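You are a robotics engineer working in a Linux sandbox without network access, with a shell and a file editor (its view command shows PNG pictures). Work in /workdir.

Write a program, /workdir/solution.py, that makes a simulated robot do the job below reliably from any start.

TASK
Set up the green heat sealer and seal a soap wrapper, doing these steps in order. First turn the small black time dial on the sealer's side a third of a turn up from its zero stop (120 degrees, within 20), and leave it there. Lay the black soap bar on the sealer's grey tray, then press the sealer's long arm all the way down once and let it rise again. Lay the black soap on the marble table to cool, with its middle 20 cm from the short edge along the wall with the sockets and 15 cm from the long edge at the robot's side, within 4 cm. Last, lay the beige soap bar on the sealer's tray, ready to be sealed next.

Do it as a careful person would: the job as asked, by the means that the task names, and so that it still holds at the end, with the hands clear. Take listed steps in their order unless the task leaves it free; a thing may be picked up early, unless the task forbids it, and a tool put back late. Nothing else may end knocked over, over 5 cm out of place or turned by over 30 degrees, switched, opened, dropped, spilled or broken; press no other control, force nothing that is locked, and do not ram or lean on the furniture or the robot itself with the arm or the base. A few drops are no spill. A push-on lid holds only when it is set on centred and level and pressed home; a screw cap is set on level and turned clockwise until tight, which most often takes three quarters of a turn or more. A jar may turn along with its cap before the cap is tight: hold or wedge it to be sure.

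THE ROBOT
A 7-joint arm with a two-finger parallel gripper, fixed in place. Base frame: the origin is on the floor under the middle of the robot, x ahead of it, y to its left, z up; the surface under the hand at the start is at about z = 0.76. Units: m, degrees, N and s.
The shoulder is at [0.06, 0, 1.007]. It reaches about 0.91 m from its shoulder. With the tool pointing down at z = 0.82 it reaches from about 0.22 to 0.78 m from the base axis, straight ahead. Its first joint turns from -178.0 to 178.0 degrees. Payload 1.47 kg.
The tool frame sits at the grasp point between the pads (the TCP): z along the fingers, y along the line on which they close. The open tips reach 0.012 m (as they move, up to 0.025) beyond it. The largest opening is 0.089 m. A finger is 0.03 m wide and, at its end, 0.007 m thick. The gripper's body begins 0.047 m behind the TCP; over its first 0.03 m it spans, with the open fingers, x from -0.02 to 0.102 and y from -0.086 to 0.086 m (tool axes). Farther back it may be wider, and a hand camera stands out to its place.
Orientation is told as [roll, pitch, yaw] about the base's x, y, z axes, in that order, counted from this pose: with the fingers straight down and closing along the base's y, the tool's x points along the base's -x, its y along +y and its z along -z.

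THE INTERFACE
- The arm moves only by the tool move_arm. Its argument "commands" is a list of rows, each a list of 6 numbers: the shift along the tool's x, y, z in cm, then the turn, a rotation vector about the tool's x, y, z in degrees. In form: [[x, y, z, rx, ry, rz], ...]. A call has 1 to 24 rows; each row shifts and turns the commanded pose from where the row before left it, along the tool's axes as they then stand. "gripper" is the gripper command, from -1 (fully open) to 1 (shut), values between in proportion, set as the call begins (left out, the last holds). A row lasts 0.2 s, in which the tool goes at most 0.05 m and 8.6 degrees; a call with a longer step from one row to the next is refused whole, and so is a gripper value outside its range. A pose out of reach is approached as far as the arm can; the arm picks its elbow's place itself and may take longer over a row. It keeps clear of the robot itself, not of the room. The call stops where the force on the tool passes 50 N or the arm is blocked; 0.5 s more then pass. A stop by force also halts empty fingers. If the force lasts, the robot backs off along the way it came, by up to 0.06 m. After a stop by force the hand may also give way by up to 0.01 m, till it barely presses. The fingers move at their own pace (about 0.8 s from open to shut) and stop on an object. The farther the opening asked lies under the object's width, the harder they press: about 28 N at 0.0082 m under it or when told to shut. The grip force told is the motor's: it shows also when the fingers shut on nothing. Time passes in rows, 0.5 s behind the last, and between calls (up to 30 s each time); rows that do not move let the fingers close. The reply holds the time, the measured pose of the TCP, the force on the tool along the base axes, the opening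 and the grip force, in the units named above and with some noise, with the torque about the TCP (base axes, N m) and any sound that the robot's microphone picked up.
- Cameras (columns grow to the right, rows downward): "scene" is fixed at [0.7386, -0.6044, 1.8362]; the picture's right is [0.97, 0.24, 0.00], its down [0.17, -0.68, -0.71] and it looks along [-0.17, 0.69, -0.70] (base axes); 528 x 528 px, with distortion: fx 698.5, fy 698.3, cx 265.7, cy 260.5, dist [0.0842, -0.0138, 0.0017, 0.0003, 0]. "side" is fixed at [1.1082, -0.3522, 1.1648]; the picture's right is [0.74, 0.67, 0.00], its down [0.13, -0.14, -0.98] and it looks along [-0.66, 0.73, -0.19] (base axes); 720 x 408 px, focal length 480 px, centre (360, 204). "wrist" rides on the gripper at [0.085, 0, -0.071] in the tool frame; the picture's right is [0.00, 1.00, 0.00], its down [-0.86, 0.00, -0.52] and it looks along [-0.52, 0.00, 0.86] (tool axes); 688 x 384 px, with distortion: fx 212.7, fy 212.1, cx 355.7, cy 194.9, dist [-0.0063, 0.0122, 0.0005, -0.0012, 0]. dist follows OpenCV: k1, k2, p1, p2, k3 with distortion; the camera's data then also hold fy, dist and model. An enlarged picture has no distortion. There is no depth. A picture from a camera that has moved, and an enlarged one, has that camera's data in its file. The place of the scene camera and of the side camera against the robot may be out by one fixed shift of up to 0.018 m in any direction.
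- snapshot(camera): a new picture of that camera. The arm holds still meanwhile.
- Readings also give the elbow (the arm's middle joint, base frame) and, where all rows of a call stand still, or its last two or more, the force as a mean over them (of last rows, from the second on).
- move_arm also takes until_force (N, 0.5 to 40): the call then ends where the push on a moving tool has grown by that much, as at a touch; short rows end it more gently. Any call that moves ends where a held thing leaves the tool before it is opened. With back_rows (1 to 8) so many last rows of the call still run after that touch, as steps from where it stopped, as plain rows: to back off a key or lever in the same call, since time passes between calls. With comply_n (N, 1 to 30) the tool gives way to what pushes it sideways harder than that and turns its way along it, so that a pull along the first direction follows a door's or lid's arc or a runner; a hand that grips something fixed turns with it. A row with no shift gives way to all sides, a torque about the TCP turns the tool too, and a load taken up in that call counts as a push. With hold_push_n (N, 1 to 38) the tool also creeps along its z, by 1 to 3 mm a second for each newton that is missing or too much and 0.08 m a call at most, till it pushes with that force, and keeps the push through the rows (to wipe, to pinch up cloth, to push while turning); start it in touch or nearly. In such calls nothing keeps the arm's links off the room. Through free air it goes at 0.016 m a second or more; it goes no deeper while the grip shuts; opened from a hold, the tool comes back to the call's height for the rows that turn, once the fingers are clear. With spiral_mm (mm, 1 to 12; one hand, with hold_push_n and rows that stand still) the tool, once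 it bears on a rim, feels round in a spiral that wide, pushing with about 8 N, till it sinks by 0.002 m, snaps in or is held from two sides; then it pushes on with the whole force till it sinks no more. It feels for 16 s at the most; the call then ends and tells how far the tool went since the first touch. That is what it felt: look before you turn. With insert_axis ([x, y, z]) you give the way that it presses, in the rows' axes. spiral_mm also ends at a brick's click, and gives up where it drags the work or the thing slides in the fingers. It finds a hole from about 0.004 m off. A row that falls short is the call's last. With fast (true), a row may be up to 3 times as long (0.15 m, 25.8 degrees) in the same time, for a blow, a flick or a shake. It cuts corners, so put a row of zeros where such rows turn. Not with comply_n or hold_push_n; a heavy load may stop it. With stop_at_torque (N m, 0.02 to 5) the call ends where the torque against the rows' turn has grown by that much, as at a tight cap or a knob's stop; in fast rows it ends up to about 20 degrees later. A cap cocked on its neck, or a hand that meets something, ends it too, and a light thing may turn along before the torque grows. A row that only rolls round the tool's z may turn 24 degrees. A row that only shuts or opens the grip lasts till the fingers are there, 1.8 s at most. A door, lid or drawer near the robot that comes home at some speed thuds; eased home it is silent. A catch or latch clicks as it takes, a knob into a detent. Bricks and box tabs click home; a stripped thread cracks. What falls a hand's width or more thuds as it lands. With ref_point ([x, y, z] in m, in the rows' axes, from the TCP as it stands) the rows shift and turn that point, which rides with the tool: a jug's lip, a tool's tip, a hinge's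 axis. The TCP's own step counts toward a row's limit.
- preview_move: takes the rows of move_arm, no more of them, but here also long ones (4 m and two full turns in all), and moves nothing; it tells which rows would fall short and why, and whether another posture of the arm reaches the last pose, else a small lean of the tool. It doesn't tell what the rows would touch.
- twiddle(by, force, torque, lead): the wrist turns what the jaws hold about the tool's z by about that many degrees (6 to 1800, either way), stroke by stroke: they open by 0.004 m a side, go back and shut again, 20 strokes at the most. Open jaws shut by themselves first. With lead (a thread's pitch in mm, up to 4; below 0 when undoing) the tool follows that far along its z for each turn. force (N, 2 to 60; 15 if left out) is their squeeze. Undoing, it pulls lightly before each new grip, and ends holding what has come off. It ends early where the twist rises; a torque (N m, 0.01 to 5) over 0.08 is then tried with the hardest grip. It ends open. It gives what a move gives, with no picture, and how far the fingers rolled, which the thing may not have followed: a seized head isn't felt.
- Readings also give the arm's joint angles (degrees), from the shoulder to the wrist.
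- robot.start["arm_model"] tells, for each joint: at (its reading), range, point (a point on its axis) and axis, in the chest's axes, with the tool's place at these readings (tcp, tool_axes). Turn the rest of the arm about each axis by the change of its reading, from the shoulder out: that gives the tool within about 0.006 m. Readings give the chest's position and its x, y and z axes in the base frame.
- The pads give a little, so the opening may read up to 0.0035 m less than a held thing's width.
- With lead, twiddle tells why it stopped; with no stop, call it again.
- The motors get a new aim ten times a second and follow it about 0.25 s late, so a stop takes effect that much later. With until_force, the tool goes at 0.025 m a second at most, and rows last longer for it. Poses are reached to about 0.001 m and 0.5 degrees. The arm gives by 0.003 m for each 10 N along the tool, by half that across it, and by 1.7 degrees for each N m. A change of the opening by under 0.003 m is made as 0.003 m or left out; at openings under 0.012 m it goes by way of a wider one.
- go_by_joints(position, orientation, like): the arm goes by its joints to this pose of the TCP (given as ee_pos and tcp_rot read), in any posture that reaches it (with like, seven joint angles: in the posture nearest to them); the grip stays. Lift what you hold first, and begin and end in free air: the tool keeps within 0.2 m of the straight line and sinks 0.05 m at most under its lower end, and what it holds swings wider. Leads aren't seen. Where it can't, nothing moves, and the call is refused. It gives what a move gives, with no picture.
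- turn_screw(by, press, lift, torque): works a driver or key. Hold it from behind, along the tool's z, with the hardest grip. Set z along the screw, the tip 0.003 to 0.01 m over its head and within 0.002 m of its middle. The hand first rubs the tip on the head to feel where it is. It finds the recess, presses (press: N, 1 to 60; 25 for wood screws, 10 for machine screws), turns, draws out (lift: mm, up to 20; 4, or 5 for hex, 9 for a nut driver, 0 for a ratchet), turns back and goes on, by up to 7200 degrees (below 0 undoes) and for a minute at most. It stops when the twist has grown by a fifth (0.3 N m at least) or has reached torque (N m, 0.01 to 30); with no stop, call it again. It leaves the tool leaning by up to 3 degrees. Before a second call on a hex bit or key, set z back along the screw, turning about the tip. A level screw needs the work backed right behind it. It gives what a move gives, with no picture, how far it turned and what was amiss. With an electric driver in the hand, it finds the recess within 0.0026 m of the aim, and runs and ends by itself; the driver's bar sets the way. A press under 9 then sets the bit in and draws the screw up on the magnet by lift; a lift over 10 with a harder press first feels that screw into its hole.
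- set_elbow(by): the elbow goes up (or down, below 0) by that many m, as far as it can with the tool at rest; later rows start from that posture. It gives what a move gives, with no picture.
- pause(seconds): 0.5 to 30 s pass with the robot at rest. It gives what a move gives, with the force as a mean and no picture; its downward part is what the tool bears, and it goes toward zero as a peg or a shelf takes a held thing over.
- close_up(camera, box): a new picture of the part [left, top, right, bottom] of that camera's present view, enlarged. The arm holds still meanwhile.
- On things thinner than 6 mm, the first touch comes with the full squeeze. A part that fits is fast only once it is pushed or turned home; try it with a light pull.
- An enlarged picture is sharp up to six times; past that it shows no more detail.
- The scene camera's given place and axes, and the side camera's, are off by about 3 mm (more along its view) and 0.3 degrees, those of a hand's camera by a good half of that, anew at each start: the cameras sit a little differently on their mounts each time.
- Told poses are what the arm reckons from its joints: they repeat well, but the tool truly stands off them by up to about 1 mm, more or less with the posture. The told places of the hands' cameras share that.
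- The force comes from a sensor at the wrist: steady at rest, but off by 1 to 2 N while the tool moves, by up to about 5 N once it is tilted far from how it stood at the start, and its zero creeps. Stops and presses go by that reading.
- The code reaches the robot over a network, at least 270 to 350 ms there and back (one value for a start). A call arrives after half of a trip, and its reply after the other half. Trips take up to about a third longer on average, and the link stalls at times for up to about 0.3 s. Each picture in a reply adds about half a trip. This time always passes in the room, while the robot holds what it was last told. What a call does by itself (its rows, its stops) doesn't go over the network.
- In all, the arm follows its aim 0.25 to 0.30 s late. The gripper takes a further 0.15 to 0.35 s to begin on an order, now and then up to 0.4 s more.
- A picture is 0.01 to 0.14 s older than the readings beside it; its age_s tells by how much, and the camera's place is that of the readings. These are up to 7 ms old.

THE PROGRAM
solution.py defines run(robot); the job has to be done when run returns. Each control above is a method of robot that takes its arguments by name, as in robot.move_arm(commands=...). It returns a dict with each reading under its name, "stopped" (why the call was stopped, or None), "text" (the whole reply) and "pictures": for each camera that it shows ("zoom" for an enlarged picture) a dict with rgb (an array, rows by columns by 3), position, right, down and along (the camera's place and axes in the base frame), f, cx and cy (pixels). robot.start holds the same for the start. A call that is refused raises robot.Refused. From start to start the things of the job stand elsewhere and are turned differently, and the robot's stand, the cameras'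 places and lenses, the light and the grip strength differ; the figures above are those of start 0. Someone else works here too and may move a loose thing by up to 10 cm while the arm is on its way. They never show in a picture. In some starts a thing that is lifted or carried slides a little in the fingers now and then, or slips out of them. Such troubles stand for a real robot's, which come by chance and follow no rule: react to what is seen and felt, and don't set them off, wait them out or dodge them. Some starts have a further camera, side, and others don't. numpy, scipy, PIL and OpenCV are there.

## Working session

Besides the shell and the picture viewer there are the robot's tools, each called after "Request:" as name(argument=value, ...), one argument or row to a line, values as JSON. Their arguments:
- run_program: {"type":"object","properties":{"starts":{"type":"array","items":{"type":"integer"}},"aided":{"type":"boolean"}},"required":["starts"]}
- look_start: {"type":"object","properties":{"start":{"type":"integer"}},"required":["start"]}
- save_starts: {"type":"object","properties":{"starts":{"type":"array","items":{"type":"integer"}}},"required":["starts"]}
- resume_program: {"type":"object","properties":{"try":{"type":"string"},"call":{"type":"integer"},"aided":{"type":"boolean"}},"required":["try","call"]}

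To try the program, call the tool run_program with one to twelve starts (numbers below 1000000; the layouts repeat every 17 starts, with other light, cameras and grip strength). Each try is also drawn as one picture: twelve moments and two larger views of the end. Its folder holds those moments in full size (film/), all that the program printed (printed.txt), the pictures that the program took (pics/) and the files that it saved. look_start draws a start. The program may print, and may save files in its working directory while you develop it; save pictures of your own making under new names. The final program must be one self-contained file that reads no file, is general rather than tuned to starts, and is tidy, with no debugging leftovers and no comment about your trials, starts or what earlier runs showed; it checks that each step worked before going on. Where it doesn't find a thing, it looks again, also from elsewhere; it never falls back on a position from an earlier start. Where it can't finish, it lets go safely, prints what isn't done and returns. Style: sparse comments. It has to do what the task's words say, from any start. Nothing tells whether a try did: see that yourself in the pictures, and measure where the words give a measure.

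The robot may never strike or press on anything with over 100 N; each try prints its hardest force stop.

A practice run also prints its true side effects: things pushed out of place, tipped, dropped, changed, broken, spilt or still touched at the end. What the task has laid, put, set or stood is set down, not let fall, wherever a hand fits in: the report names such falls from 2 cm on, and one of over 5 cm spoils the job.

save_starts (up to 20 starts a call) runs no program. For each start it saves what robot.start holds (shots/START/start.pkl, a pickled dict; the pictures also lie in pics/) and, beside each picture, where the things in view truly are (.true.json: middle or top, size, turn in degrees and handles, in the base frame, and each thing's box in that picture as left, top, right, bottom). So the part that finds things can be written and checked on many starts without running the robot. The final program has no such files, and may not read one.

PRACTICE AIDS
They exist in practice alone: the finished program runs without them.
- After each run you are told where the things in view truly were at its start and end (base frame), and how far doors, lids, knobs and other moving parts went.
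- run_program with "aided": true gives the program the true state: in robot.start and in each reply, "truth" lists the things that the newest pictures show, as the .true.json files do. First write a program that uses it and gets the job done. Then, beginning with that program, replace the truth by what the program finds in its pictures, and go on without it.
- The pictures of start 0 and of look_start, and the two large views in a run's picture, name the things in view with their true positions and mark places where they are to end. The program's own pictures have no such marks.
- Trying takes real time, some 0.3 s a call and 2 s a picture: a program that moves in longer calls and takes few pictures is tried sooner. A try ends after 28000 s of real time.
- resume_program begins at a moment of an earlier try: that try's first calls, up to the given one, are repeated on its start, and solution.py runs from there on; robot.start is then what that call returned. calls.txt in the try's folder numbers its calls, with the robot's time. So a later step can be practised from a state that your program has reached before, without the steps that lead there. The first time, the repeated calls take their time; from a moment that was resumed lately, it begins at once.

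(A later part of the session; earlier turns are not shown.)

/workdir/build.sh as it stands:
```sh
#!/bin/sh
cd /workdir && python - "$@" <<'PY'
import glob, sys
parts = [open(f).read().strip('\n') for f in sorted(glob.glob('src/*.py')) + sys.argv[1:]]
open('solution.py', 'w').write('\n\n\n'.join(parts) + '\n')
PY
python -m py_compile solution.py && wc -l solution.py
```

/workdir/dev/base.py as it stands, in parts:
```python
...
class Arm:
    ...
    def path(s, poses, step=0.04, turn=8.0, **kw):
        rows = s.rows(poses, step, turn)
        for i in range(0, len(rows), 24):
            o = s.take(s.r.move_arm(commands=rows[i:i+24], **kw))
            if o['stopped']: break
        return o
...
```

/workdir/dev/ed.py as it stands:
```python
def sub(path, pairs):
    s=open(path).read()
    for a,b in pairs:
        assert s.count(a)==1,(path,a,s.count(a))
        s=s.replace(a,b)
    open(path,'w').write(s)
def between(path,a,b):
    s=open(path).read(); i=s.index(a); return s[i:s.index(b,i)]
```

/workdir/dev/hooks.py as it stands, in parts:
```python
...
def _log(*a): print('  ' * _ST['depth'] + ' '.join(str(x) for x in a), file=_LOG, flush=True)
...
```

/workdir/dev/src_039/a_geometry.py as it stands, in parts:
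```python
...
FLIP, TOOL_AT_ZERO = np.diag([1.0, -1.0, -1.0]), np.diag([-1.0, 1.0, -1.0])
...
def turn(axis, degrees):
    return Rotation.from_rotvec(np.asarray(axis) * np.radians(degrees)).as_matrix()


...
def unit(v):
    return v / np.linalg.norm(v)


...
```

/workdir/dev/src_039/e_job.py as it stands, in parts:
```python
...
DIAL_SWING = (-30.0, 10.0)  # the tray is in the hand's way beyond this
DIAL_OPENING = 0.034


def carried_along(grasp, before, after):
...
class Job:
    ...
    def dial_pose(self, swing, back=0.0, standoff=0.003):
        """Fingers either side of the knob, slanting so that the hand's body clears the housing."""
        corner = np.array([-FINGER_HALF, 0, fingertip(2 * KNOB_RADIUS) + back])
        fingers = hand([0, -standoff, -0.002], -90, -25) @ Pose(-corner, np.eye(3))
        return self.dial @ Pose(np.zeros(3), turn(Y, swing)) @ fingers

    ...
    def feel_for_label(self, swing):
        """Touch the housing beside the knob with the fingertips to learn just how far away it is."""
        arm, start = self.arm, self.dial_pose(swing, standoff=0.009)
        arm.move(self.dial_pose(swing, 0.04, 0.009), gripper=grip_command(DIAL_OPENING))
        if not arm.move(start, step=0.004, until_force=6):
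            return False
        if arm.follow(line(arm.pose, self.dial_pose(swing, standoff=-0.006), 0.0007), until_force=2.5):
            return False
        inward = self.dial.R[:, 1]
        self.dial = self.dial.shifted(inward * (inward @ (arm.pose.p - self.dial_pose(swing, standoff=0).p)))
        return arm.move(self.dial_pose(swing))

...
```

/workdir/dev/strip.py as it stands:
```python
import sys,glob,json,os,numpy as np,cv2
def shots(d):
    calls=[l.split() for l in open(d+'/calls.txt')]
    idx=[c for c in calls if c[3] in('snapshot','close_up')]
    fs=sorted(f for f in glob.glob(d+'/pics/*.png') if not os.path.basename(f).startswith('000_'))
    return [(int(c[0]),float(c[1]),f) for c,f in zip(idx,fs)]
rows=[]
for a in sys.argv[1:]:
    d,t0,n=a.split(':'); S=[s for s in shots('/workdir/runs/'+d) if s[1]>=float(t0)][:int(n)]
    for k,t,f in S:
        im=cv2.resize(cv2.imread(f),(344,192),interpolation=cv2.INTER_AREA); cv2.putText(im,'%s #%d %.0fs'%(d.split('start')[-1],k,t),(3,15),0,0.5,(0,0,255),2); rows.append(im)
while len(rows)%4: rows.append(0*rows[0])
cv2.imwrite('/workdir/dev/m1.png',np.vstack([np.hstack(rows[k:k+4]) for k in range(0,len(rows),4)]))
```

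View /workdir/dev/m1.png

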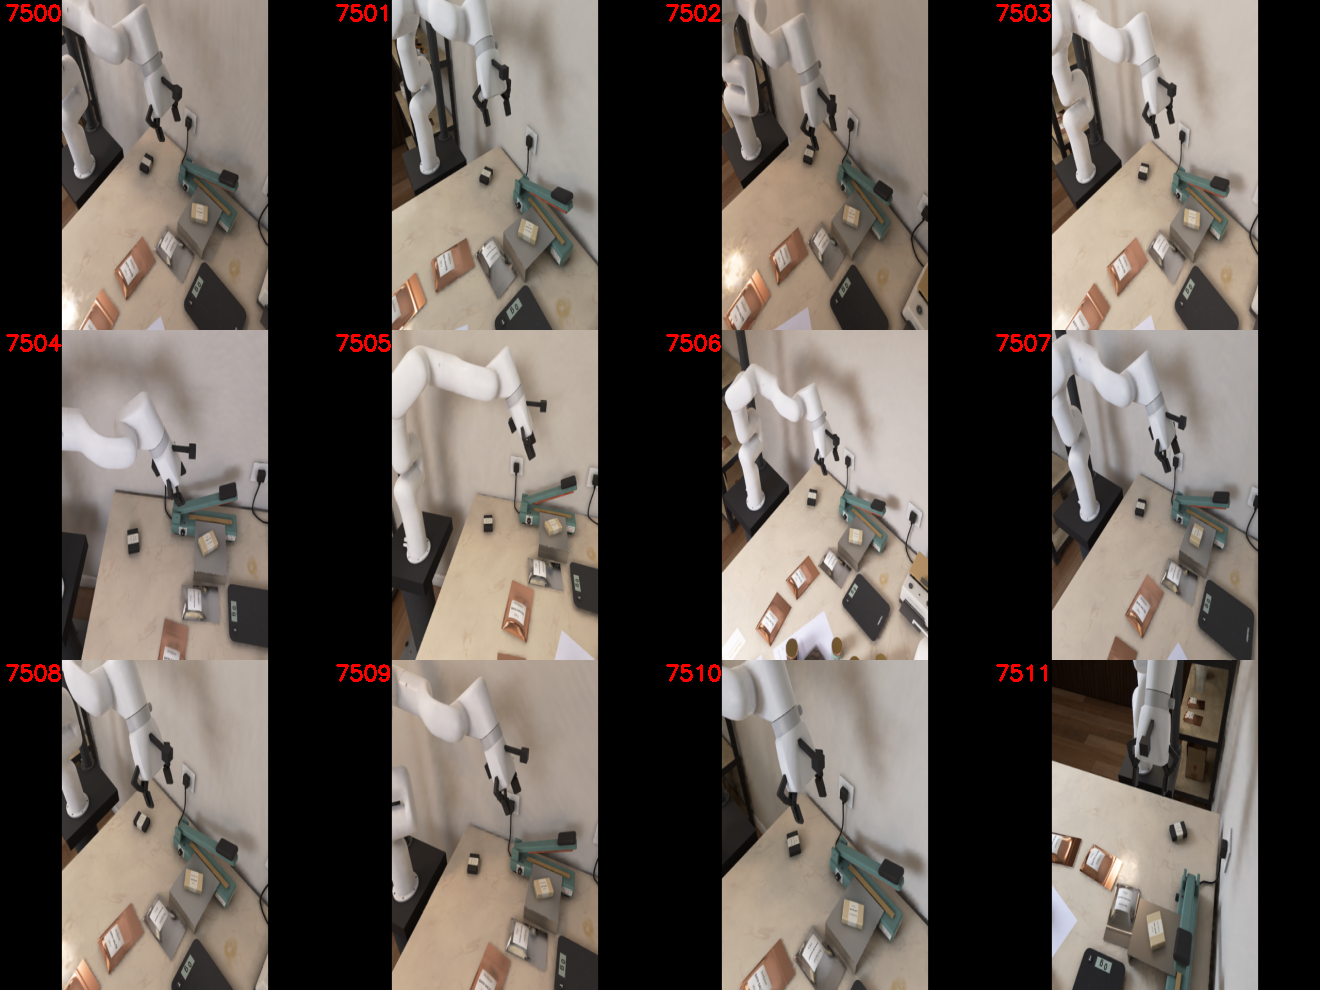

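Request:
run_program(
  starts=[7512,7513,7514,7515,7516,7517,7518,7519,7520,7521,7522,7523],
)

```text
start 7512: the program ran to its end; ended at 290 s after 140 calls; force stops 0; side effects: none; picture: runs/040_start7512/film.png
truly, at the start (base frame, m): sealer time dial middle [0.62, 0.292, 0.79], turned to 0.0 degrees (shut 0.0, open 240.0); soap bar middle [0.429, -0.101, 0.772], turned 90.0 degrees; sealer tray top [0.755, 0.271, 0.818], turned 0.0 degrees; sealer arm middle [0.743, 0.34, 0.912], turned to 22.0 degrees (shut 22.0, open 0.0); marble table top [0.8, -0.515, 0.76], turned -90.0 degrees; soap bar middle [0.463, 0.144, 0.772], turned -81.0 degrees
truly, at the end (base frame, m): sealer time dial middle [0.62, 0.292, 0.79], turned to 120.8 degrees (shut 0.0, open 240.0); soap bar middle [0.363, 0.245, 0.772], turned -60.0 degrees; sealer tray top [0.755, 0.271, 0.818], turned 0.0 degrees; sealer arm middle [0.743, 0.34, 0.912], turned to 22.0 degrees (shut 22.0, open 0.0); marble table top [0.8, -0.515, 0.76], turned -90.0 degrees; soap bar middle [0.754, 0.236, 0.83], turned -150.0 degrees; heat sealer plug middle [0.515, 0.458, 0.93], turned 0.0 degrees; zip pouch middle [0.715, 0.075, 0.776], turned -86.0 degrees; heat sealer middle [0.725, 0.262, 0.81], turned 0.0 degrees; heat sealer cord middle [0.523, 0.422, 0.804]
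truly, parts that move: sealer time dial turns from 0 (shut) to 240 (open) degrees: 0 at the start, 0 to 120.8 on the way, 120.8 at the end; sealer arm turns from 22 (shut) to 0 (open) degrees: 22 at the start, -0 to 22 on the way, 22 at the end; parcel scale tare button slides from 0 (shut) to 2 (open) mm: -0 at the start, -0 to -0 on the way, -0 at the end; printer power key slides from 0 (shut) to 2 (open) mm: -0 at the start, -0 to -0 on the way, -0 at the end; printer lid turns from 0 (shut) to 100 (open) degrees: -0 at the start, -0 to -0 on the way, -0 at the end
Done: the dial is set, the black soap is sealed and cooling, the beige soap is on the tray.

start 7513: the program ran to its end; ended at 226 s after 106 calls; force stops 0; side effects: none; picture: runs/040_start7513/film.png
truly, at the start (base frame, m): sealer time dial middle [0.62, 0.292, 0.79], turned to 0.0 degrees (shut 0.0, open 240.0); soap bar middle [0.405, 0.222, 0.772], turned -63.0 degrees; sealer tray top [0.755, 0.271, 0.818], turned 0.0 degrees; sealer arm middle [0.743, 0.34, 0.912], turned to 22.0 degrees (shut 22.0, open 0.0); marble table top [0.8, -0.515, 0.76], turned -90.0 degrees; soap bar middle [0.334, 0.039, 0.772], turned 77.0 degrees; heat sealer plug middle [0.515, 0.458, 0.93], turned 0.0 degrees
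truly, at the end (base frame, m): sealer time dial middle [0.62, 0.292, 0.79], turned to 120.0 degrees (shut 0.0, open 240.0); soap bar middle [0.359, 0.251, 0.772], turned -60.0 degrees; sealer tray top [0.755, 0.271, 0.818], turned 0.0 degrees; sealer arm middle [0.743, 0.34, 0.912], turned to 22.0 degrees (shut 22.0, open 0.0); marble table top [0.8, -0.515, 0.76], turned -90.0 degrees; soap bar middle [0.752, 0.233, 0.83], turned 30.0 degrees; heat sealer plug middle [0.515, 0.458, 0.93], turned 0.0 degrees; zip pouch middle [0.715, 0.075, 0.776], turned -86.0 degrees; heat sealer middle [0.725, 0.262, 0.81], turned 0.0 degrees; heat sealer cord middle [0.523, 0.422, 0.804]
truly, parts that move: sealer time dial turns from 0 (shut) to 240 (open) degrees: 0 at the start, 0 to 120 on the way, 120 at the end; sealer arm turns from 22 (shut) to 0 (open) degrees: 22 at the start, -0 to 22 on the way, 22 at the end; parcel scale tare button slides from 0 (shut) to 2 (open) mm: -0 at the start, -0 to -0 on the way, -0 at the end; printer lid turns from 0 (shut) to 100 (open) degrees: -0 at the start, -0 to -0 on the way, -0 at the end
Done: the dial is set, the black soap is sealed and cooling, the beige soap is on the tray.

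start 7514: the program ran to its end; ended at 273 s after 124 calls; force stops 0; side effects: none; picture: runs/040_start7514/film.png
truly, at the start (base frame, m): sealer time dial middle [0.62, 0.292, 0.79], turned to 0.0 degrees (shut 0.0, open 240.0); soap bar middle [0.475, 0.087, 0.772], turned 175.0 degrees; sealer tray top [0.755, 0.271, 0.818], turned 0.0 degrees; sealer arm middle [0.743, 0.34, 0.912], turned to 22.0 degrees (shut 22.0, open 0.0); marble table top [0.8, -0.515, 0.76], turned -90.0 degrees; soap bar middle [0.466, 0.238, 0.772], turned 113.0 degrees
truly, at the end (base frame, m): sealer time dial middle [0.62, 0.292, 0.79], turned to 116.8 degrees (shut 0.0, open 240.0); soap bar middle [0.364, 0.247, 0.772], turned 15.0 degrees; sealer tray top [0.755, 0.271, 0.818], turned 0.0 degrees; sealer arm middle [0.743, 0.34, 0.912], turned to 22.0 degrees (shut 22.0, open 0.0); marble table top [0.8, -0.515, 0.76], turned -90.0 degrees; soap bar middle [0.752, 0.239, 0.83], turned 30.0 degrees; heat sealer plug middle [0.515, 0.458, 0.93], turned 0.0 degrees; zip pouch middle [0.715, 0.075, 0.776], turned -86.0 degrees; heat sealer middle [0.725, 0.262, 0.81], turned 0.0 degrees; heat sealer cord middle [0.523, 0.422, 0.804]
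truly, parts that move: sealer time dial turns from 0 (shut) to 240 (open) degrees: 0 at the start, 0 to 116.8 on the way, 116.8 at the end; sealer arm turns from 22 (shut) to 0 (open) degrees: 22 at the start, -0 to 22 on the way, 22 at the end; parcel scale tare button slides from 0 (shut) to 2 (open) mm: -0 at the start, -0 to -0 on the way, -0 at the end; printer power key slides from 0 (shut) to 2 (open) mm: -0 at the start, -0 to -0 on the way, -0 at the end; printer lid turns from 0 (shut) to 100 (open) degrees: -0 at the start, -0 to -0 on the way, -0 at the end
Done: the dial is set, the black soap is sealed and cooling, the beige soap is on the tray.

start 7515: the program ran to its end; ended at 371 s after 171 calls; force stops 0; side effects: none; picture: runs/040_start7515/film.png
truly, at the start (base frame, m): sealer time dial middle [0.62, 0.292, 0.79], turned to 0.0 degrees (shut 0.0, open 240.0); soap bar middle [0.554, 0.074, 0.772], turned -6.0 degrees; sealer tray top [0.755, 0.271, 0.818], turned 0.0 degrees; sealer arm middle [0.743, 0.34, 0.912], turned to 22.0 degrees (shut 22.0, open 0.0); marble table top [0.8, -0.515, 0.76], turned -90.0 degrees; soap bar middle [0.495, 0.24, 0.772], turned -35.0 degrees; zip pouch middle [0.6, -0.08, 0.776], turned -8.0 degrees; zip pouch middle [0.715, 0.075, 0.776], turned -86.0 degrees
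truly, at the end (base frame, m): sealer time dial middle [0.62, 0.292, 0.79], turned to 0.0 degrees (shut 0.0, open 240.0); soap bar middle [0.554, 0.074, 0.772], turned -6.0 degrees; sealer tray top [0.755, 0.271, 0.818], turned 0.0 degrees; sealer arm middle [0.743, 0.34, 0.912], turned to 22.0 degrees (shut 22.0, open 0.0); soap bar middle [0.495, 0.24, 0.772], turned -35.0 degrees; heat sealer middle [0.725, 0.262, 0.81], turned 0.0 degrees; zip pouch middle [0.715, 0.075, 0.776], turned -86.0 degrees; heat sealer cord middle [0.523, 0.422, 0.804]; heat sealer plug middle [0.515, 0.458, 0.93], turned 0.0 degrees; zip pouch middle [0.6, -0.08, 0.776], turned -8.0 degrees; parcel scale middle [0.95, 0.06, 0.769], turned -90.0 degrees; label printer plug middle [0.99, 0.458, 0.93], turned 0.0 degrees
truly, parts that move: sealer time dial turns from 0 (shut) to 240 (open) degrees: 0 at the start, 0 to 0 on the way, 0 at the end; sealer arm turns from 22 (shut) to 0 (open) degrees: 22 at the start, 22 to 22 on the way, 22 at the end; parcel scale tare button slides from 0 (shut) to 2 (open) mm: -0 at the start, -0 to -0 on the way, -0 at the end
Stopped: the dial doesn't come to its setting. Not done: set the dial; lay the black soap on the tray; press the sealer's arm; lay the black soap out to cool; lay the beige soap on the tray; check that both soaps are in place.

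start 7516: the program ran to its end; ended at 245 s after 110 calls; force stops 0; side effects: none; picture: runs/040_start7516/film.png
truly, at the start (base frame, m): sealer time dial middle [0.62, 0.292, 0.79], turned to 0.0 degrees (shut 0.0, open 240.0); soap bar middle [0.317, -0.046, 0.772], turned -158.0 degrees; sealer tray top [0.755, 0.271, 0.818], turned 0.0 degrees; sealer arm middle [0.743, 0.34, 0.912], turned to 22.0 degrees (shut 22.0, open 0.0); marble table top [0.8, -0.515, 0.76], turned -90.0 degrees; soap bar middle [0.426, 0.38, 0.772], turned -138.0 degrees
truly, at the end (base frame, m): sealer time dial middle [0.62, 0.292, 0.79], turned to 121.0 degrees (shut 0.0, open 240.0); soap bar middle [0.365, 0.245, 0.772], turned 120.0 degrees; sealer tray top [0.755, 0.271, 0.818], turned 0.0 degrees; sealer arm middle [0.743, 0.34, 0.912], turned to 22.0 degrees (shut 22.0, open 0.0); marble table top [0.8, -0.515, 0.76], turned -90.0 degrees; soap bar middle [0.75, 0.241, 0.83], turned -150.0 degrees; heat sealer plug middle [0.515, 0.458, 0.93], turned 0.0 degrees; zip pouch middle [0.715, 0.075, 0.776], turned -86.0 degrees; heat sealer middle [0.725, 0.262, 0.81], turned 0.0 degrees; heat sealer cord middle [0.523, 0.422, 0.804]
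truly, parts that move: sealer time dial turns from 0 (shut) to 240 (open) degrees: 0 at the start, 0 to 121 on the way, 121 at the end; sealer arm turns from 22 (shut) to 0 (open) degrees: 22 at the start, -0 to 22 on the way, 22 at the end; parcel scale tare button slides from 0 (shut) to 2 (open) mm: -0 at the start, -0 to -0 on the way, -0 at the end; printer power key slides from 0 (shut) to 2 (open) mm: -0 at the start, -0 to -0 on the way, -0 at the end; printer lid turns from 0 (shut) to 100 (open) degrees: -0 at the start, -0 to -0 on the way, -0 at the end
Done: the dial is set, the black soap is sealed and cooling, the beige soap is on the tray.

start 7517: the program ran to its end; ended at 232 s after 107 calls; force stops 0; side effects: none; picture: runs/040_start7517/film.png
truly, at the start (base frame, m): sealer time dial middle [0.62, 0.292, 0.79], turned to 0.0 degrees (shut 0.0, open 240.0); soap bar middle [0.387, -0.116, 0.772], turned 103.0 degrees; sealer tray top [0.755, 0.271, 0.818], turned 0.0 degrees; sealer arm middle [0.743, 0.34, 0.912], turned to 22.0 degrees (shut 22.0, open 0.0); marble table top [0.8, -0.515, 0.76], turned -90.0 degrees; soap bar middle [0.468, 0.353, 0.772], turned 113.0 degrees
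truly, at the end (base frame, m): sealer time dial middle [0.62, 0.292, 0.79], turned to 120.7 degrees (shut 0.0, open 240.0); soap bar middle [0.362, 0.25, 0.772], turned 121.0 degrees; sealer tray top [0.755, 0.271, 0.818], turned 0.0 degrees; sealer arm middle [0.743, 0.34, 0.912], turned to 22.0 degrees (shut 22.0, open 0.0); marble table top [0.8, -0.515, 0.76], turned -90.0 degrees; soap bar middle [0.751, 0.234, 0.83], turned 30.0 degrees; heat sealer plug middle [0.515, 0.458, 0.93], turned 0.0 degrees; zip pouch middle [0.715, 0.075, 0.776], turned -86.0 degrees; heat sealer middle [0.725, 0.262, 0.81], turned 0.0 degrees; heat sealer cord middle [0.523, 0.422, 0.804]
truly, parts that move: sealer time dial turns from 0 (shut) to 240 (open) degrees: 0 at the start, 0 to 120.7 on the way, 120.7 at the end; sealer arm turns from 22 (shut) to 0 (open) degrees: 22 at the start, -0 to 22 on the way, 22 at the end; parcel scale tare button slides from 0 (shut) to 2 (open) mm: -0 at the start, -0 to -0 on the way, -0 at the end; printer power key slides from 0 (shut) to 2 (open) mm: -0 at the start, -0 to -0 on the way, -0 at the end; printer lid turns from 0 (shut) to 100 (open) degrees: -0 at the start, -0 to -0 on the way, -0 at the end
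Done: the dial is set, the black soap is sealed and cooling, the beige soap is on the tray.

start 7518: the program ran to its end; ended at 237 s after 108 calls; force stops 0; side effects: none; picture: runs/040_start7518/film.png
truly, at the start (base frame, m): sealer time dial middle [0.62, 0.293, 0.79], turned to 0.0 degrees (shut 0.0, open 240.0); soap bar middle [0.411, 0.121, 0.772], turned 109.0 degrees; sealer tray top [0.755, 0.271, 0.818], turned 0.0 degrees; sealer arm middle [0.743, 0.34, 0.912], turned to 22.0 degrees (shut 22.0, open 0.0); marble table top [0.8, -0.515, 0.76], turned -90.0 degrees; soap bar middle [0.327, 0.107, 0.772], turned -87.0 degrees
truly, at the end (base frame, m): sealer time dial middle [0.62, 0.293, 0.79], turned to 117.0 degrees (shut 0.0, open 240.0); soap bar middle [0.362, 0.246, 0.772], turned 120.0 degrees; sealer tray top [0.755, 0.271, 0.818], turned 0.0 degrees; sealer arm middle [0.743, 0.34, 0.912], turned to 22.0 degrees (shut 22.0, open 0.0); marble table top [0.8, -0.515, 0.76], turned -90.0 degrees; soap bar middle [0.748, 0.231, 0.83], turned -150.0 degrees; heat sealer plug middle [0.515, 0.458, 0.93], turned 0.0 degrees; zip pouch middle [0.715, 0.075, 0.776], turned -86.0 degrees; heat sealer middle [0.725, 0.263, 0.81], turned 0.0 degrees; heat sealer cord middle [0.523, 0.422, 0.804]
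truly, parts that move: sealer time dial turns from 0 (shut) to 240 (open) degrees: 0 at the start, 0 to 117 on the way, 117 at the end; sealer arm turns from 22 (shut) to 0 (open) degrees: 22 at the start, -0 to 22 on the way, 22 at the end; parcel scale tare button slides from 0 (shut) to 2 (open) mm: -0 at the start, -0 to -0 on the way, -0 at the end; printer lid turns from 0 (shut) to 100 (open) degrees: -0 at the start, -0 to -0 on the way, -0 at the end
Done: the dial is set, the black soap is sealed and cooling, the beige soap is on the tray.

start 7519: the program ran to its end; ended at 250 s after 122 calls; force stops 0; side effects: none; picture: runs/040_start7519/film.png
truly, at the start (base frame, m): sealer time dial middle [0.62, 0.293, 0.79], turned to 0.0 degrees (shut 0.0, open 240.0); soap bar middle [0.385, -0.092, 0.772], turned 1.0 degrees; sealer tray top [0.755, 0.271, 0.818], turned 0.0 degrees; sealer arm middle [0.743, 0.34, 0.912], turned to 22.0 degrees (shut 22.0, open 0.0); marble table top [0.8, -0.515, 0.76], turned -90.0 degrees; soap bar middle [0.48, 0.018, 0.772], turned -177.0 degrees; heat sealer plug middle [0.515, 0.458, 0.93], turned 0.0 degrees; heat sealer cord middle [0.523, 0.422, 0.804]
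truly, at the end (base frame, m): sealer time dial middle [0.62, 0.293, 0.79], turned to 121.5 degrees (shut 0.0, open 240.0); soap bar middle [0.37, 0.242, 0.772], turned 30.0 degrees; sealer tray top [0.755, 0.271, 0.818], turned 0.0 degrees; sealer arm middle [0.743, 0.34, 0.912], turned to 22.0 degrees (shut 22.0, open 0.0); marble table top [0.8, -0.515, 0.76], turned -90.0 degrees; soap bar middle [0.739, 0.233, 0.83], turned -150.0 degrees; heat sealer plug middle [0.515, 0.458, 0.93], turned 0.0 degrees; zip pouch middle [0.715, 0.075, 0.776], turned -86.0 degrees; heat sealer middle [0.725, 0.263, 0.81], turned 0.0 degrees; heat sealer cord middle [0.523, 0.422, 0.804]
truly, parts that move: sealer time dial turns from 0 (shut) to 240 (open) degrees: 0 at the start, 0 to 121.5 on the way, 121.5 at the end; sealer arm turns from 22 (shut) to 0 (open) degrees: 22 at the start, -0 to 22 on the way, 22 at the end; parcel scale tare button slides from 0 (shut) to 2 (open) mm: -0 at the start, -0 to -0 on the way, -0 at the end; printer power key slides from 0 (shut) to 2 (open) mm: -0 at the start, -0 to -0 on the way, -0 at the end; printer lid turns from 0 (shut) to 100 (open) degrees: -0 at the start, -0 to -0 on the way, -0 at the end
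Done: the dial is set, the black soap is sealed and cooling, the beige soap is on the tray.

start 7520: the program ran to its end; ended at 237 s after 110 calls; force stops 0; side effects: none; picture: runs/040_start7520/film.png
truly, at the start (base frame, m): sealer time dial middle [0.62, 0.292, 0.79], turned to 0.0 degrees (shut 0.0, open 240.0); soap bar middle [0.388, 0.21, 0.772], turned -88.0 degrees; sealer tray top [0.755, 0.271, 0.818], turned 0.0 degrees; sealer arm middle [0.743, 0.34, 0.912], turned to 22.0 degrees (shut 22.0, open 0.0); soap bar middle [0.488, -0.014, 0.772], turned -85.0 degrees
truly, at the end (base frame, m): sealer time dial middle [0.62, 0.292, 0.79], turned to 120.8 degrees (shut 0.0, open 240.0); soap bar middle [0.366, 0.253, 0.772], turned -60.0 degrees; sealer tray top [0.755, 0.271, 0.818], turned 0.0 degrees; sealer arm middle [0.743, 0.34, 0.912], turned to 22.0 degrees (shut 22.0, open 0.0); marble table top [0.8, -0.515, 0.76], turned -90.0 degrees; soap bar middle [0.755, 0.241, 0.83], turned 31.0 degrees; heat sealer plug middle [0.515, 0.458, 0.93], turned 0.0 degrees; zip pouch middle [0.715, 0.075, 0.776], turned -86.0 degrees; heat sealer middle [0.725, 0.262, 0.81], turned 0.0 degrees; heat sealer cord middle [0.523, 0.422, 0.804]
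truly, parts that move: sealer time dial turns from 0 (shut) to 240 (open) degrees: 0 at the start, 0 to 120.8 on the way, 120.8 at the end; sealer arm turns from 22 (shut) to 0 (open) degrees: 22 at the start, -0 to 22 on the way, 22 at the end; parcel scale tare button slides from 0 (shut) to 2 (open) mm: -0 at the start, -0 to -0 on the way, -0 at the end; printer power key slides from 0 (shut) to 2 (open) mm: -0 at the start, -0 to -0 on the way, -0 at the end; printer lid turns from 0 (shut) to 100 (open) degrees: -0 at the start, -0 to -0 on the way, -0 at the end
Done: the dial is set, the black soap is sealed and cooling, the beige soap is on the tray.

start 7521: the program ran to its end; ended at 294 s after 140 calls; force stops 0; side effects: none; picture: runs/040_start7521/film.png
truly, at the start (base frame, m): sealer time dial middle [0.67, 0.243, 0.79], turned to 0.0 degrees (shut 0.0, open 240.0); soap bar middle [0.416, 0.084, 0.772], turned 137.0 degrees; sealer tray top [0.805, 0.221, 0.818], turned 0.0 degrees; sealer arm middle [0.793, 0.29, 0.912], turned to 22.0 degrees (shut 22.0, open 0.0); marble table top [0.85, -0.565, 0.76], turned -90.0 degrees; soap bar middle [0.54, 0.178, 0.772], turned -129.0 degrees
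truly, at the end (base frame, m): sealer time dial middle [0.67, 0.243, 0.79], turned to 119.2 degrees (shut 0.0, open 240.0); soap bar middle [0.421, 0.2, 0.772], turned 105.0 degrees; sealer tray top [0.805, 0.221, 0.818], turned 0.0 degrees; sealer arm middle [0.793, 0.29, 0.912], turned to 22.0 degrees (shut 22.0, open 0.0); marble table top [0.85, -0.565, 0.76], turned -90.0 degrees; soap bar middle [0.796, 0.191, 0.83], turned -150.0 degrees; heat sealer plug middle [0.565, 0.408, 0.93], turned 0.0 degrees; zip pouch middle [0.765, 0.025, 0.776], turned -86.0 degrees; heat sealer middle [0.775, 0.213, 0.81], turned 0.0 degrees; heat sealer cord middle [0.573, 0.372, 0.804]
truly, parts that move: sealer time dial turns from 0 (shut) to 240 (open) degrees: 0 at the start, 0 to 119.2 on the way, 119.2 at the end; sealer arm turns from 22 (shut) to 0 (open) degrees: 22 at the start, -0 to 22 on the way, 22 at the end; parcel scale tare button slides from 0 (shut) to 2 (open) mm: -0 at the start, -0 to -0 on the way, -0 at the end; printer lid turns from 0 (shut) to 100 (open) degrees: -0 at the start, -0 to -0 on the way, -0 at the end
Done: the dial is set, the black soap is sealed and cooling, the beige soap is on the tray.

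start 7522: the program ran to its end; ended at 252 s after 111 calls; force stops 0; side effects: none; picture: runs/040_start7522/film.png
truly, at the start (base frame, m): sealer time dial middle [0.67, 0.242, 0.79], turned to 0.0 degrees (shut 0.0, open 240.0); soap bar middle [0.396, 0.109, 0.772], turned 159.0 degrees; sealer tray top [0.805, 0.221, 0.818], turned 0.0 degrees; sealer arm middle [0.793, 0.29, 0.912], turned to 22.0 degrees (shut 22.0, open 0.0); marble table top [0.85, -0.565, 0.76], turned -90.0 degrees; soap bar middle [0.459, -0.089, 0.772], turned -83.0 degrees
truly, at the end (base frame, m): sealer time dial middle [0.67, 0.242, 0.79], turned to 117.9 degrees (shut 0.0, open 240.0); soap bar middle [0.422, 0.196, 0.772], turned 105.0 degrees; sealer tray top [0.805, 0.221, 0.818], turned 0.0 degrees; sealer arm middle [0.793, 0.29, 0.912], turned to 22.0 degrees (shut 22.0, open 0.0); marble table top [0.85, -0.565, 0.76], turned -90.0 degrees; soap bar middle [0.801, 0.192, 0.83], turned 30.0 degrees; heat sealer plug middle [0.565, 0.408, 0.93], turned 0.0 degrees; zip pouch middle [0.765, 0.025, 0.776], turned -86.0 degrees; heat sealer middle [0.775, 0.212, 0.81], turned 0.0 degrees; heat sealer cord middle [0.573, 0.372, 0.804]
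truly, parts that move: sealer time dial turns from 0 (shut) to 240 (open) degrees: 0 at the start, 0 to 117.9 on the way, 117.9 at the end; sealer arm turns from 22 (shut) to 0 (open) degrees: 22 at the start, 0 to 22 on the way, 22 at the end; parcel scale tare button slides from 0 (shut) to 2 (open) mm: -0 at the start, -0 to -0 on the way, -0 at the end; printer power key slides from 0 (shut) to 2 (open) mm: -0 at the start, -0 to -0 on the way, -0 at the end; printer lid turns from 0 (shut) to 100 (open) degrees: -0 at the start, -0 to -0 on the way, -0 at the end
Done: the dial is set, the black soap is sealed and cooling, the beige soap is on the tray.

start 7523: the program ran to its end; ended at 244 s after 109 calls; force stops 0; side effects: none; picture: runs/040_start7523/film.png
truly, at the start (base frame, m): sealer time dial middle [0.62, 0.292, 0.79], turned to 0.0 degrees (shut 0.0, open 240.0); soap bar middle [0.453, 0.036, 0.772], turned 156.0 degrees; sealer tray top [0.755, 0.271, 0.818], turned 0.0 degrees; sealer arm middle [0.743, 0.34, 0.912], turned to 22.0 degrees (shut 22.0, open 0.0); marble table top [0.8, -0.515, 0.76], turned -90.0 degrees; soap bar middle [0.33, 0.132, 0.772], turned 62.0 degrees
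truly, at the end (base frame, m): sealer time dial middle [0.62, 0.292, 0.79], turned to 120.9 degrees (shut 0.0, open 240.0); soap bar middle [0.361, 0.249, 0.772], turned 120.0 degrees; sealer tray top [0.755, 0.271, 0.818], turned 0.0 degrees; sealer arm middle [0.743, 0.34, 0.912], turned to 22.0 degrees (shut 22.0, open 0.0); marble table top [0.8, -0.515, 0.76], turned -90.0 degrees; soap bar middle [0.753, 0.235, 0.83], turned -150.0 degrees; heat sealer plug middle [0.515, 0.458, 0.93], turned 0.0 degrees; zip pouch middle [0.715, 0.075, 0.776], turned -86.0 degrees; heat sealer middle [0.725, 0.262, 0.81], turned 0.0 degrees; heat sealer cord middle [0.523, 0.422, 0.804]
truly, parts that move: sealer time dial turns from 0 (shut) to 240 (open) degrees: 0 at the start, 0 to 120.9 on the way, 120.9 at the end; sealer arm turns from 22 (shut) to 0 (open) degrees: 22 at the start, -0 to 22 on the way, 22 at the end; parcel scale tare button slides from 0 (shut) to 2 (open) mm: -0 at the start, -0 to -0 on the way, -0 at the end; printer power key slides from 0 (shut) to 2 (open) mm: -0 at the start, -0 to -0 on the way, -0 at the end; printer lid turns from 0 (shut) to 100 (open) degrees: -0 at the start, -0 to -0 on the way, -0 at the end
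Done: the dial is set, the black soap is sealed and cooling, the beige soap is on the tray.
```

```bash
cd /workdir && head -36 runs/040_start7515/calls.txt | cut -c1-120 | awk '{printf "%s | ", $0} NR%4==0 {print ""}'; python dev/strip.py 040_start7515:0:12; ./build.sh dev/hooks.py
```

```text
1 1.2 s move_arm | 2 5.3 s go_by_joints | 3 5.6 s snapshot | 4 9.4 s move_arm | 
5 9.8 s snapshot | 6 14.6 s move_arm | 7 15.7 s move_arm | 8 16.0 s snapshot | 
9 16.9 s close_up | 10 18.6 s move_arm | 11 19.0 s snapshot | 12 20.0 s close_up | 
13 22.5 s move_arm | 14 25.4 s move_arm | 15 30.4 s move_arm | 16 32.3 s move_arm | 
17 34.2 s move_arm | 18 34.6 s snapshot | 19 35.5 s close_up | 20 38.0 s move_arm | 
21 41.1 s move_arm | 22 46.4 s move_arm | 23 48.3 s move_arm | 24 50.2 s move_arm | 
25 50.5 s snapshot | 26 51.5 s close_up | 27 54.0 s move_arm | 28 57.1 s move_arm | 
29 62.2 s move_arm | 30 64.1 s move_arm | 31 66.3 s move_arm | 32 70.5 s move_arm | 
33 70.9 s snapshot | 34 75.7 s move_arm | 35 76.8 s move_arm | 36 77.1 s snapshot | 
1509 solution.py
```

View /workdir/dev/m1.png

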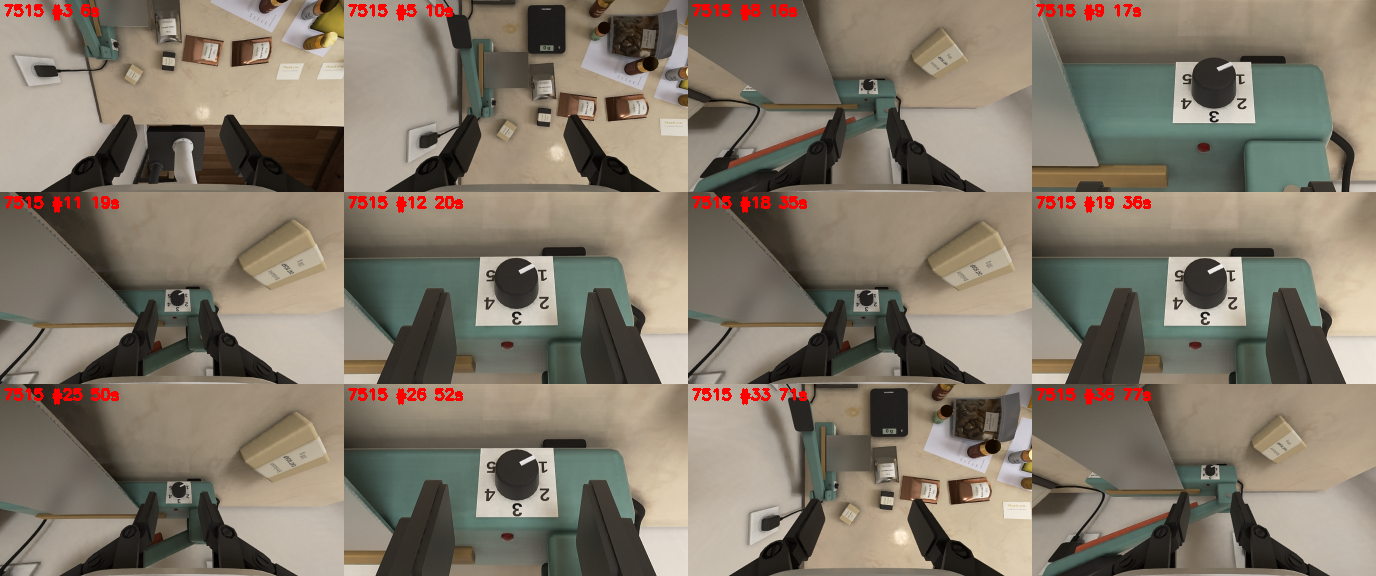

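Request:
run_program(
  starts=[7515],
  aided=true,
)

```text
start 7515: the program ran to its end; ended at 296 s after 144 calls; force stops 0; side effects: none; picture: runs/041_start7515/film.png
truly, at the start (base frame, m): sealer time dial middle [0.62, 0.292, 0.79], turned to 0.0 degrees (shut 0.0, open 240.0); soap bar middle [0.554, 0.074, 0.772], turned -6.0 degrees; sealer tray top [0.755, 0.271, 0.818], turned 0.0 degrees; sealer arm middle [0.743, 0.34, 0.912], turned to 22.0 degrees (shut 22.0, open 0.0); marble table top [0.8, -0.515, 0.76], turned -90.0 degrees; soap bar middle [0.495, 0.24, 0.772], turned -35.0 degrees; zip pouch middle [0.6, -0.08, 0.776], turned -8.0 degrees; zip pouch middle [0.715, 0.075, 0.776], turned -86.0 degrees
truly, at the end (base frame, m): sealer time dial middle [0.62, 0.292, 0.79], turned to 119.7 degrees (shut 0.0, open 240.0); soap bar middle [0.368, 0.248, 0.772], turned 120.0 degrees; sealer tray top [0.755, 0.271, 0.818], turned 0.0 degrees; sealer arm middle [0.743, 0.34, 0.912], turned to 22.0 degrees (shut 22.0, open 0.0); marble table top [0.8, -0.515, 0.76], turned -90.0 degrees; soap bar middle [0.75, 0.229, 0.83], turned 30.0 degrees; heat sealer plug middle [0.515, 0.458, 0.93], turned 0.0 degrees; zip pouch middle [0.715, 0.075, 0.776], turned -86.0 degrees; heat sealer middle [0.725, 0.262, 0.81], turned 0.0 degrees; heat sealer cord middle [0.523, 0.422, 0.804]
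truly, parts that move: sealer time dial turns from 0 (shut) to 240 (open) degrees: 0 at the start, 0 to 119.7 on the way, 119.7 at the end; sealer arm turns from 22 (shut) to 0 (open) degrees: 22 at the start, -0 to 22 on the way, 22 at the end; parcel scale tare button slides from 0 (shut) to 2 (open) mm: -0 at the start, -0 to -0 on the way, -0 at the end
Done: the dial is set, the black soap is sealed and cooling, the beige soap is on the tray.
```

```bash
cd /workdir && awk '/> set_dial/,/> load black/' runs/041_start7515/dev.log | grep -v "snapshot\|close_up\|find_soap" | cut -c1-200 | head -64
```

```text
> set_dial 
  > inspect_sealer 
    > travel <[0.605  0.1698 1.15  ] h0.1 t32.0 l0.0>
      #4 move_ 8 {'gripper': -1.0} t 9.4 [0.6058, 0.1694, 1.1511] F [-0.4, -0.4, -0.4] w 0.0888 0.1 q [7, -4, 13, 104, -12, 51, 26]  
    < find_sealer  (<[0.6229 0.3001 0.79  ] h-0.2 t-0.0 l0.0>, 0.8912)
    < lever_angle  22
  < inspect_sealer  ({black:<[0.556  0.0739 0.772 ] h-6.8 t-0.0 l0.0>, beige:<[0.4971 0.2416 0.772 ] h146.7 t-0.0 l0.0>}, 22)
  > travel <[0.6249 0.222  0.913 ] h-89.9 t-25.0 l-0.0> 0.0460
    #6 move_ 16 {'gripper': -0.03} t 14.8 [0.6252, 0.2213, 0.9129] F [-0.3, -0.8, -0.2] w 0.0464 0.1 q [3, 25, 13, 97, 23, 54, 92]  
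  > read_dial 0.1200
    #7 move_ 1 {'gripper': -0.03} t 15.9 [0.6251, 0.2221, 0.9134] F [0.1, -0.8, -0.2] w 0.0464 0.1 q [3, 26, 13, 97, 23, 54, 92]  
    < find_dial  (<[0.6195 0.295  0.7898] h0.1 t-0.0 l0.0>, 0.8775)
    < read_pointer  -119.7442
  < read_dial  0.2558
  > read_dial 0.0450
    #10 move_ 3 {'gripper': -0.03} t 19.0 [0.6192, 0.2489, 0.8451] F [0.0, -0.8, 0.3] w 0.0464 0.1 q [5, 31, 14, 100, 24, 45, 90]  
    < find_dial  (<[0.6198 0.2949 0.7901] h0.1 t-0.0 l0.0>, 0.8850)
    < read_pointer  -119.7145
  < read_dial  0.2855
  > turn_dial 119.7145
    > feel_for_label -29.9048
      #13 move_ 6 {'gripper': 0.24} t 22.7 [0.5948, 0.2445, 0.8332] F [-0.7, -1.2, -0.4] w 0.0335 0.1 q [-12, 28, 42, 127, 46, -7, 56]  
      #14 move_ 10 {'until_force': 6} t 25.6 [0.6128, 0.2624, 0.8025] F [-0.4, -1.1, 0.1] w 0.0335 0.1 q [-7, 35, 38, 121, 44, -10, 56]  
      #15 move_ 21 {'until_force': 2.5} t 30.6 [0.6128, 0.2757, 0.8018] F [-0.7, -2.8, -0.3] w 0.0335 0.2 q [-4, 36, 37, 120, 45, -10, 57]  
    < feel_for_label  False
    #16 move_ 4  t 32.3 [0.5946, 0.2594, 0.8337] F [-0.5, -0.9, 0.0] w 0.0335 0.1 q [-10, 28, 42, 126, 47, -7, 57]  
  > read_dial 0.0450
    #17 move_ 6 {'gripper': -0.03} t 34.4 [0.6204, 0.2485, 0.8454] F [-0.1, -0.5, 0.1] w 0.0456 0.0 q [9, 31, 9, 99, 27, 46, 89]  
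    < find_dial  (<[0.6196 0.2948 0.7903] h0.1 t-0.0 l0.0>, 0.8855)
    < read_pointer  -119.9294
  < read_dial  0.0706
  > turn_dial 119.9294
    > feel_for_label -29.9765
      #20 move_ 6 {'gripper': 0.24} t 38.1 [0.5938, 0.2454, 0.834] F [-0.2, -0.2, -0.6] w 0.0335 0.0 q [-11, 27, 42, 125, 57, -6, 47]  
      #21 move_ 11 {'until_force': 6} t 41.1 [0.6126, 0.2604, 0.8018] F [-0.5, -0.9, -0.2] w 0.0335 0.1 q [-7, 36, 40, 120, 54, -9, 46]  
      #22 move_ 24 {'until_force': 2.5} t 46.8 [0.6125, 0.2759, 0.8013] F [-0.6, -3.1, -0.2] w 0.0335 0.5 q [-2, 36, 36, 118, 55, -9, 48]  
    < feel_for_label  False
    #23 move_ 4  t 48.4 [0.594, 0.2604, 0.8335] F [-1.1, -0.4, 0.0] w 0.0335 0.0 q [-6, 28, 39, 124, 57, -6, 48]  
  > read_dial 0.0450
    #24 move_ 6 {'gripper': -0.03} t 50.7 [0.6204, 0.2478, 0.8445] F [-0.1, -0.7, -0.1] w 0.0456 0.0 q [14, 31, 4, 99, 30, 47, 86]  
    < find_dial  (<[0.6197 0.2949 0.7903] h0.1 t-0.0 l0.0>, 0.8846)
    < read_pointer  -119.5699
  < read_dial  0.4301
  > turn_dial 119.5699
    > feel_for_label -29.8566
      #27 move_ 6 {'gripper': 0.24} t 54.5 [0.5942, 0.2456, 0.8348] F [-0.4, -0.6, -0.9] w 0.0335 0.0 q [-8, 27, 39, 123, 67, -4, 38]  
      #28 move_ 11 {'until_force': 6} t 57.5 [0.6135, 0.2615, 0.8012] F [-0.7, -0.8, -0.2] w 0.0335 0.0 q [-4, 36, 38, 117, 64, -9, 37]  
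      #29 move_ 22 {'until_force': 2.5} t 63.3 [0.6116, 0.2756, 0.8036] F [-0.1, -1.6, -0.4] w 0.0335 0.1 q [1, 34, 34, 116, 64, -7, 40]  stopped in row 22: the force on the tool changed by as much as
      #30 move_ 1  t 64.3 [0.6129, 0.2732, 0.8027] F [-0.8, -0.9, -0.1] w 0.0335 0.1 q [0, 35, 34, 116, 64, -7, 40]  
    < feel_for_label  True
    > stroke -29.8566 10.0000
      #31 move_ 1 {'gripper': 0.69} t 65.8 [0.6129, 0.2729, 0.8027] F [-0.74, -0.88, -0.09] w 0.0224 21.0 q [0, 35, 34, 116, 64, -7, 40]  
      #32 move_ 10 {'until_force': 20} t 68.8 [0.6225, 0.2723, 0.8043] F [-2.4, -2.2, 0.3] w 0.0224 20.4 q [21, 42, -4, 86, 35, 59, 89]  
      #33 move_ 1 {'gripper': 0.24} t 70.3 [0.6229, 0.2732, 0.8049] F [-0.51, -0.73, -0.08] w 0.034 0.0 q [21, 42, -4, 86, 35, 59, 90]  
    < stroke  True
    #34 move_ 6  t 72.3 [0.6128, 0.2726, 0.8032] F [-0.7, -1.6, -0.5] w 0.034 0.2 q [4, 34, 30, 114, 76, -5, 30]  
    > stroke -29.8566 10.0000
      #35 move_ 1 {'gripper': 0.69} t 73.8 [0.6126, 0.2727, 0.8027] F [-1.2, -1.04, -0.07] w 0.0224 19.0 q [5, 34, 29, 114, 76, -4, 30]  
      #36 move_ 10 {'until_force': 20} t 76.7 [0.6227, 0.2721, 0.8045] F [0.7, -3.2, -0.2] w 0.022 18.4 q [22, 42, -6, 86, 36, 59, 89]  
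      #37 move_ 1 {'gripper': 0.24} t 78.3 [0.6221, 0.2732, 0.8049] F [0.16, -1.23, -0.23] w 0.034 0.1 q [22, 42, -6, 86, 36, 60, 88]  
    < stroke  True
    #38 move_ 6  t 80.8 [0.6122, 0.2737, 0.8032] F [-0.7, -0.7, -0.3] w 0.034 0.0 q [8, 33, 26, 113, 80, -3, 27]  
    > stroke -29.8566 10.0000
      #39 move_ 1 {'gripper': 0.69} t 82.3 [0.6124, 0.2729, 0.8034] F [-0.64, -0.99, -0.07] w 0.022 19.7 q [8, 33, 26, 113, 80, -3, 27]  
```

```bash
cd /workdir && cat > dev/feel_stats.py <<'EOF'
import glob,re,numpy as np
rows=[]
for f in sorted(glob.glob('runs/*/dev.log')):
    L=open(f).read().split('\n')
    for i,l in enumerate(L):
        if '> feel_for_label' in l:
            fd=[x for x in L[:i] if '< find_dial' in x]
            if not fd: continue
            est=[float(v) for v in re.findall(r'-?\d+\.\d*',fd[-1])[:3]]
            j=next((k for k in range(i,len(L)) if '< feel_for_label' in L[k]),None)
            if j is None: continue
            D=np.array([round(est[0]/0.05-0.4)*0.05+0.02,round(est[1]/0.05)*0.05,0.79])
            rows.append((f.split('/')[1],*(1000*(np.array(est)-D)),'True' in L[j]))
            break
seen={}
for r in rows: seen[r[0].split('start')[-1]]=r
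A=np.array([r[1:4] for r in seen.values()])
print(len(A),'mean',A.mean(0).round(1),'sd',A.std(0).round(1),'min',A.min(0).round(1),'max',A.max(0).round(1))
print([ (r[0],round(r[2],1),round(r[3],1)) for r in seen.values() if not r[4]])
print(np.corrcoef(A.T).round(2))
EOF
python dev/feel_stats.py
```

```text
57 mean [-0.2  0.1 -0.8] sd [1.3 2.  1.7] min [-3.3 -5.1 -5.1] max [2.7 3.9 3. ]
[('041_start7515', np.float64(-5.1), np.float64(0.1))]
[[ 1.    0.   -0.18]
 [ 0.    1.   -0.51]
 [-0.18 -0.51  1.  ]]
```

```bash
cd /workdir && python - <<'EOF'
import sys; sys.path.insert(0,'dev')
from ed import sub
sub('src/e_job.py',[
("DIAL_OPENING = 0.034\n","DIAL_OPENING = 0.034\nFEELING = 0.012  # the label is felt for this far either side of where it is seen\n"),
("arm, start = self.arm, self.dial_pose(swing, standoff=0.009)","arm, start = self.arm, self.dial_pose(swing, standoff=FEELING)"),
("self.dial_pose(swing, 0.04, 0.009)","self.dial_pose(swing, 0.04, FEELING)"),
("self.dial_pose(swing, standoff=-0.006)","self.dial_pose(swing, standoff=-FEELING)"),
])
EOF
cat > dev/miscal.py <<'EOF'
# ---- extra hand-camera error (development only)
_run2 = run
class _Skewed:
    def __init__(s, r):
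        s._r = r; s.start = r.start; s.Refused = r.Refused; s.last = r.start
        rng = np.random.default_rng(int(np.asarray(r.start['pictures']['wrist']['rgb'], np.int64).sum()))
        s.off = 0.005 * unit(rng.normal(size=3)); s.spin = turn(unit(rng.normal(size=3)), 0.4)
        _log('EXTRA', s.off)
    def __getattr__(s, name):
        def call(**k):
            o = getattr(s._r, name)(**k)
            if 'ee_pos' in o: s.last = o
            if name in ('snapshot', 'close_up'):
                R = Rotation.from_euler('xyz', s.last['tcp_rot'], degrees=True).as_matrix() @ TOOL_AT_ZERO
                o = dict(o); o['pictures'] = {n: dict(p) for n, p in o['pictures'].items()}
                for p in o['pictures'].values():
                    p['position'] = np.array(p['position']) + R @ s.off
                    for a in ('right', 'down', 'along'): p[a] = R @ s.spin @ R.T @ np.array(p[a])
            return o
        return call
def run(robot): _run2(_Skewed(robot))
EOF
./build.sh dev/hooks.py dev/miscal.py; cat dev/brief.py
```

```text
1533 solution.py
"""Short account of runs: steps, stops, lost holds."""
import sys,glob,re
for d in sorted(glob.glob('/workdir/runs/%s_start*'%sys.argv[1]),key=lambda s:int(s.split('start')[-1])):
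    try: L=open(d+'/dev.log').read().split('\n')
    except Exception: continue
    out=[]
    for l in L:
        s=l.strip()
        if s.startswith('< read_dial') : v=s.split()[-1]; out.append('d%d'%float(v))
        elif s.startswith('> turn_dial'): out.append('T')
        elif s.startswith('> pick'): out.append('pick-'+s.split()[2][:2])
        elif s.startswith('< pick'): out.append('ok')
        elif s.startswith('< lay'): out.append('laid' if s.endswith('True') else 'LOST')
        elif s.startswith('< lower'): out.append('low%.0f'%(1000*float(s.split()[-1])))
        elif s.startswith('> put_aside'): out.append('ASIDE-'+s.split()[2][:2])
        elif s.startswith('> locate'): out.append('loc-'+s.split()[2][:2])
        elif s.startswith('> touch_handle'): out.append('seal')
        elif s.startswith('> inspect_sealer'): out.append('i')
        elif ' go_by' in s: out.append('J')
        elif s.startswith('Traceback'): out.append('TRACEBACK')
        if s.startswith('#') and ('stopped' in s or 'short' in s) and 'as much as was asked' not in s: out.append('[%s %s]'%(s.split()[0],s.split(']')[-1].strip()[:70]))
        elif s.startswith('#') and 'thud' in s: out.append('thud'+s.split()[0])
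    print(d.split('/')[-1],' '.join(out))
```

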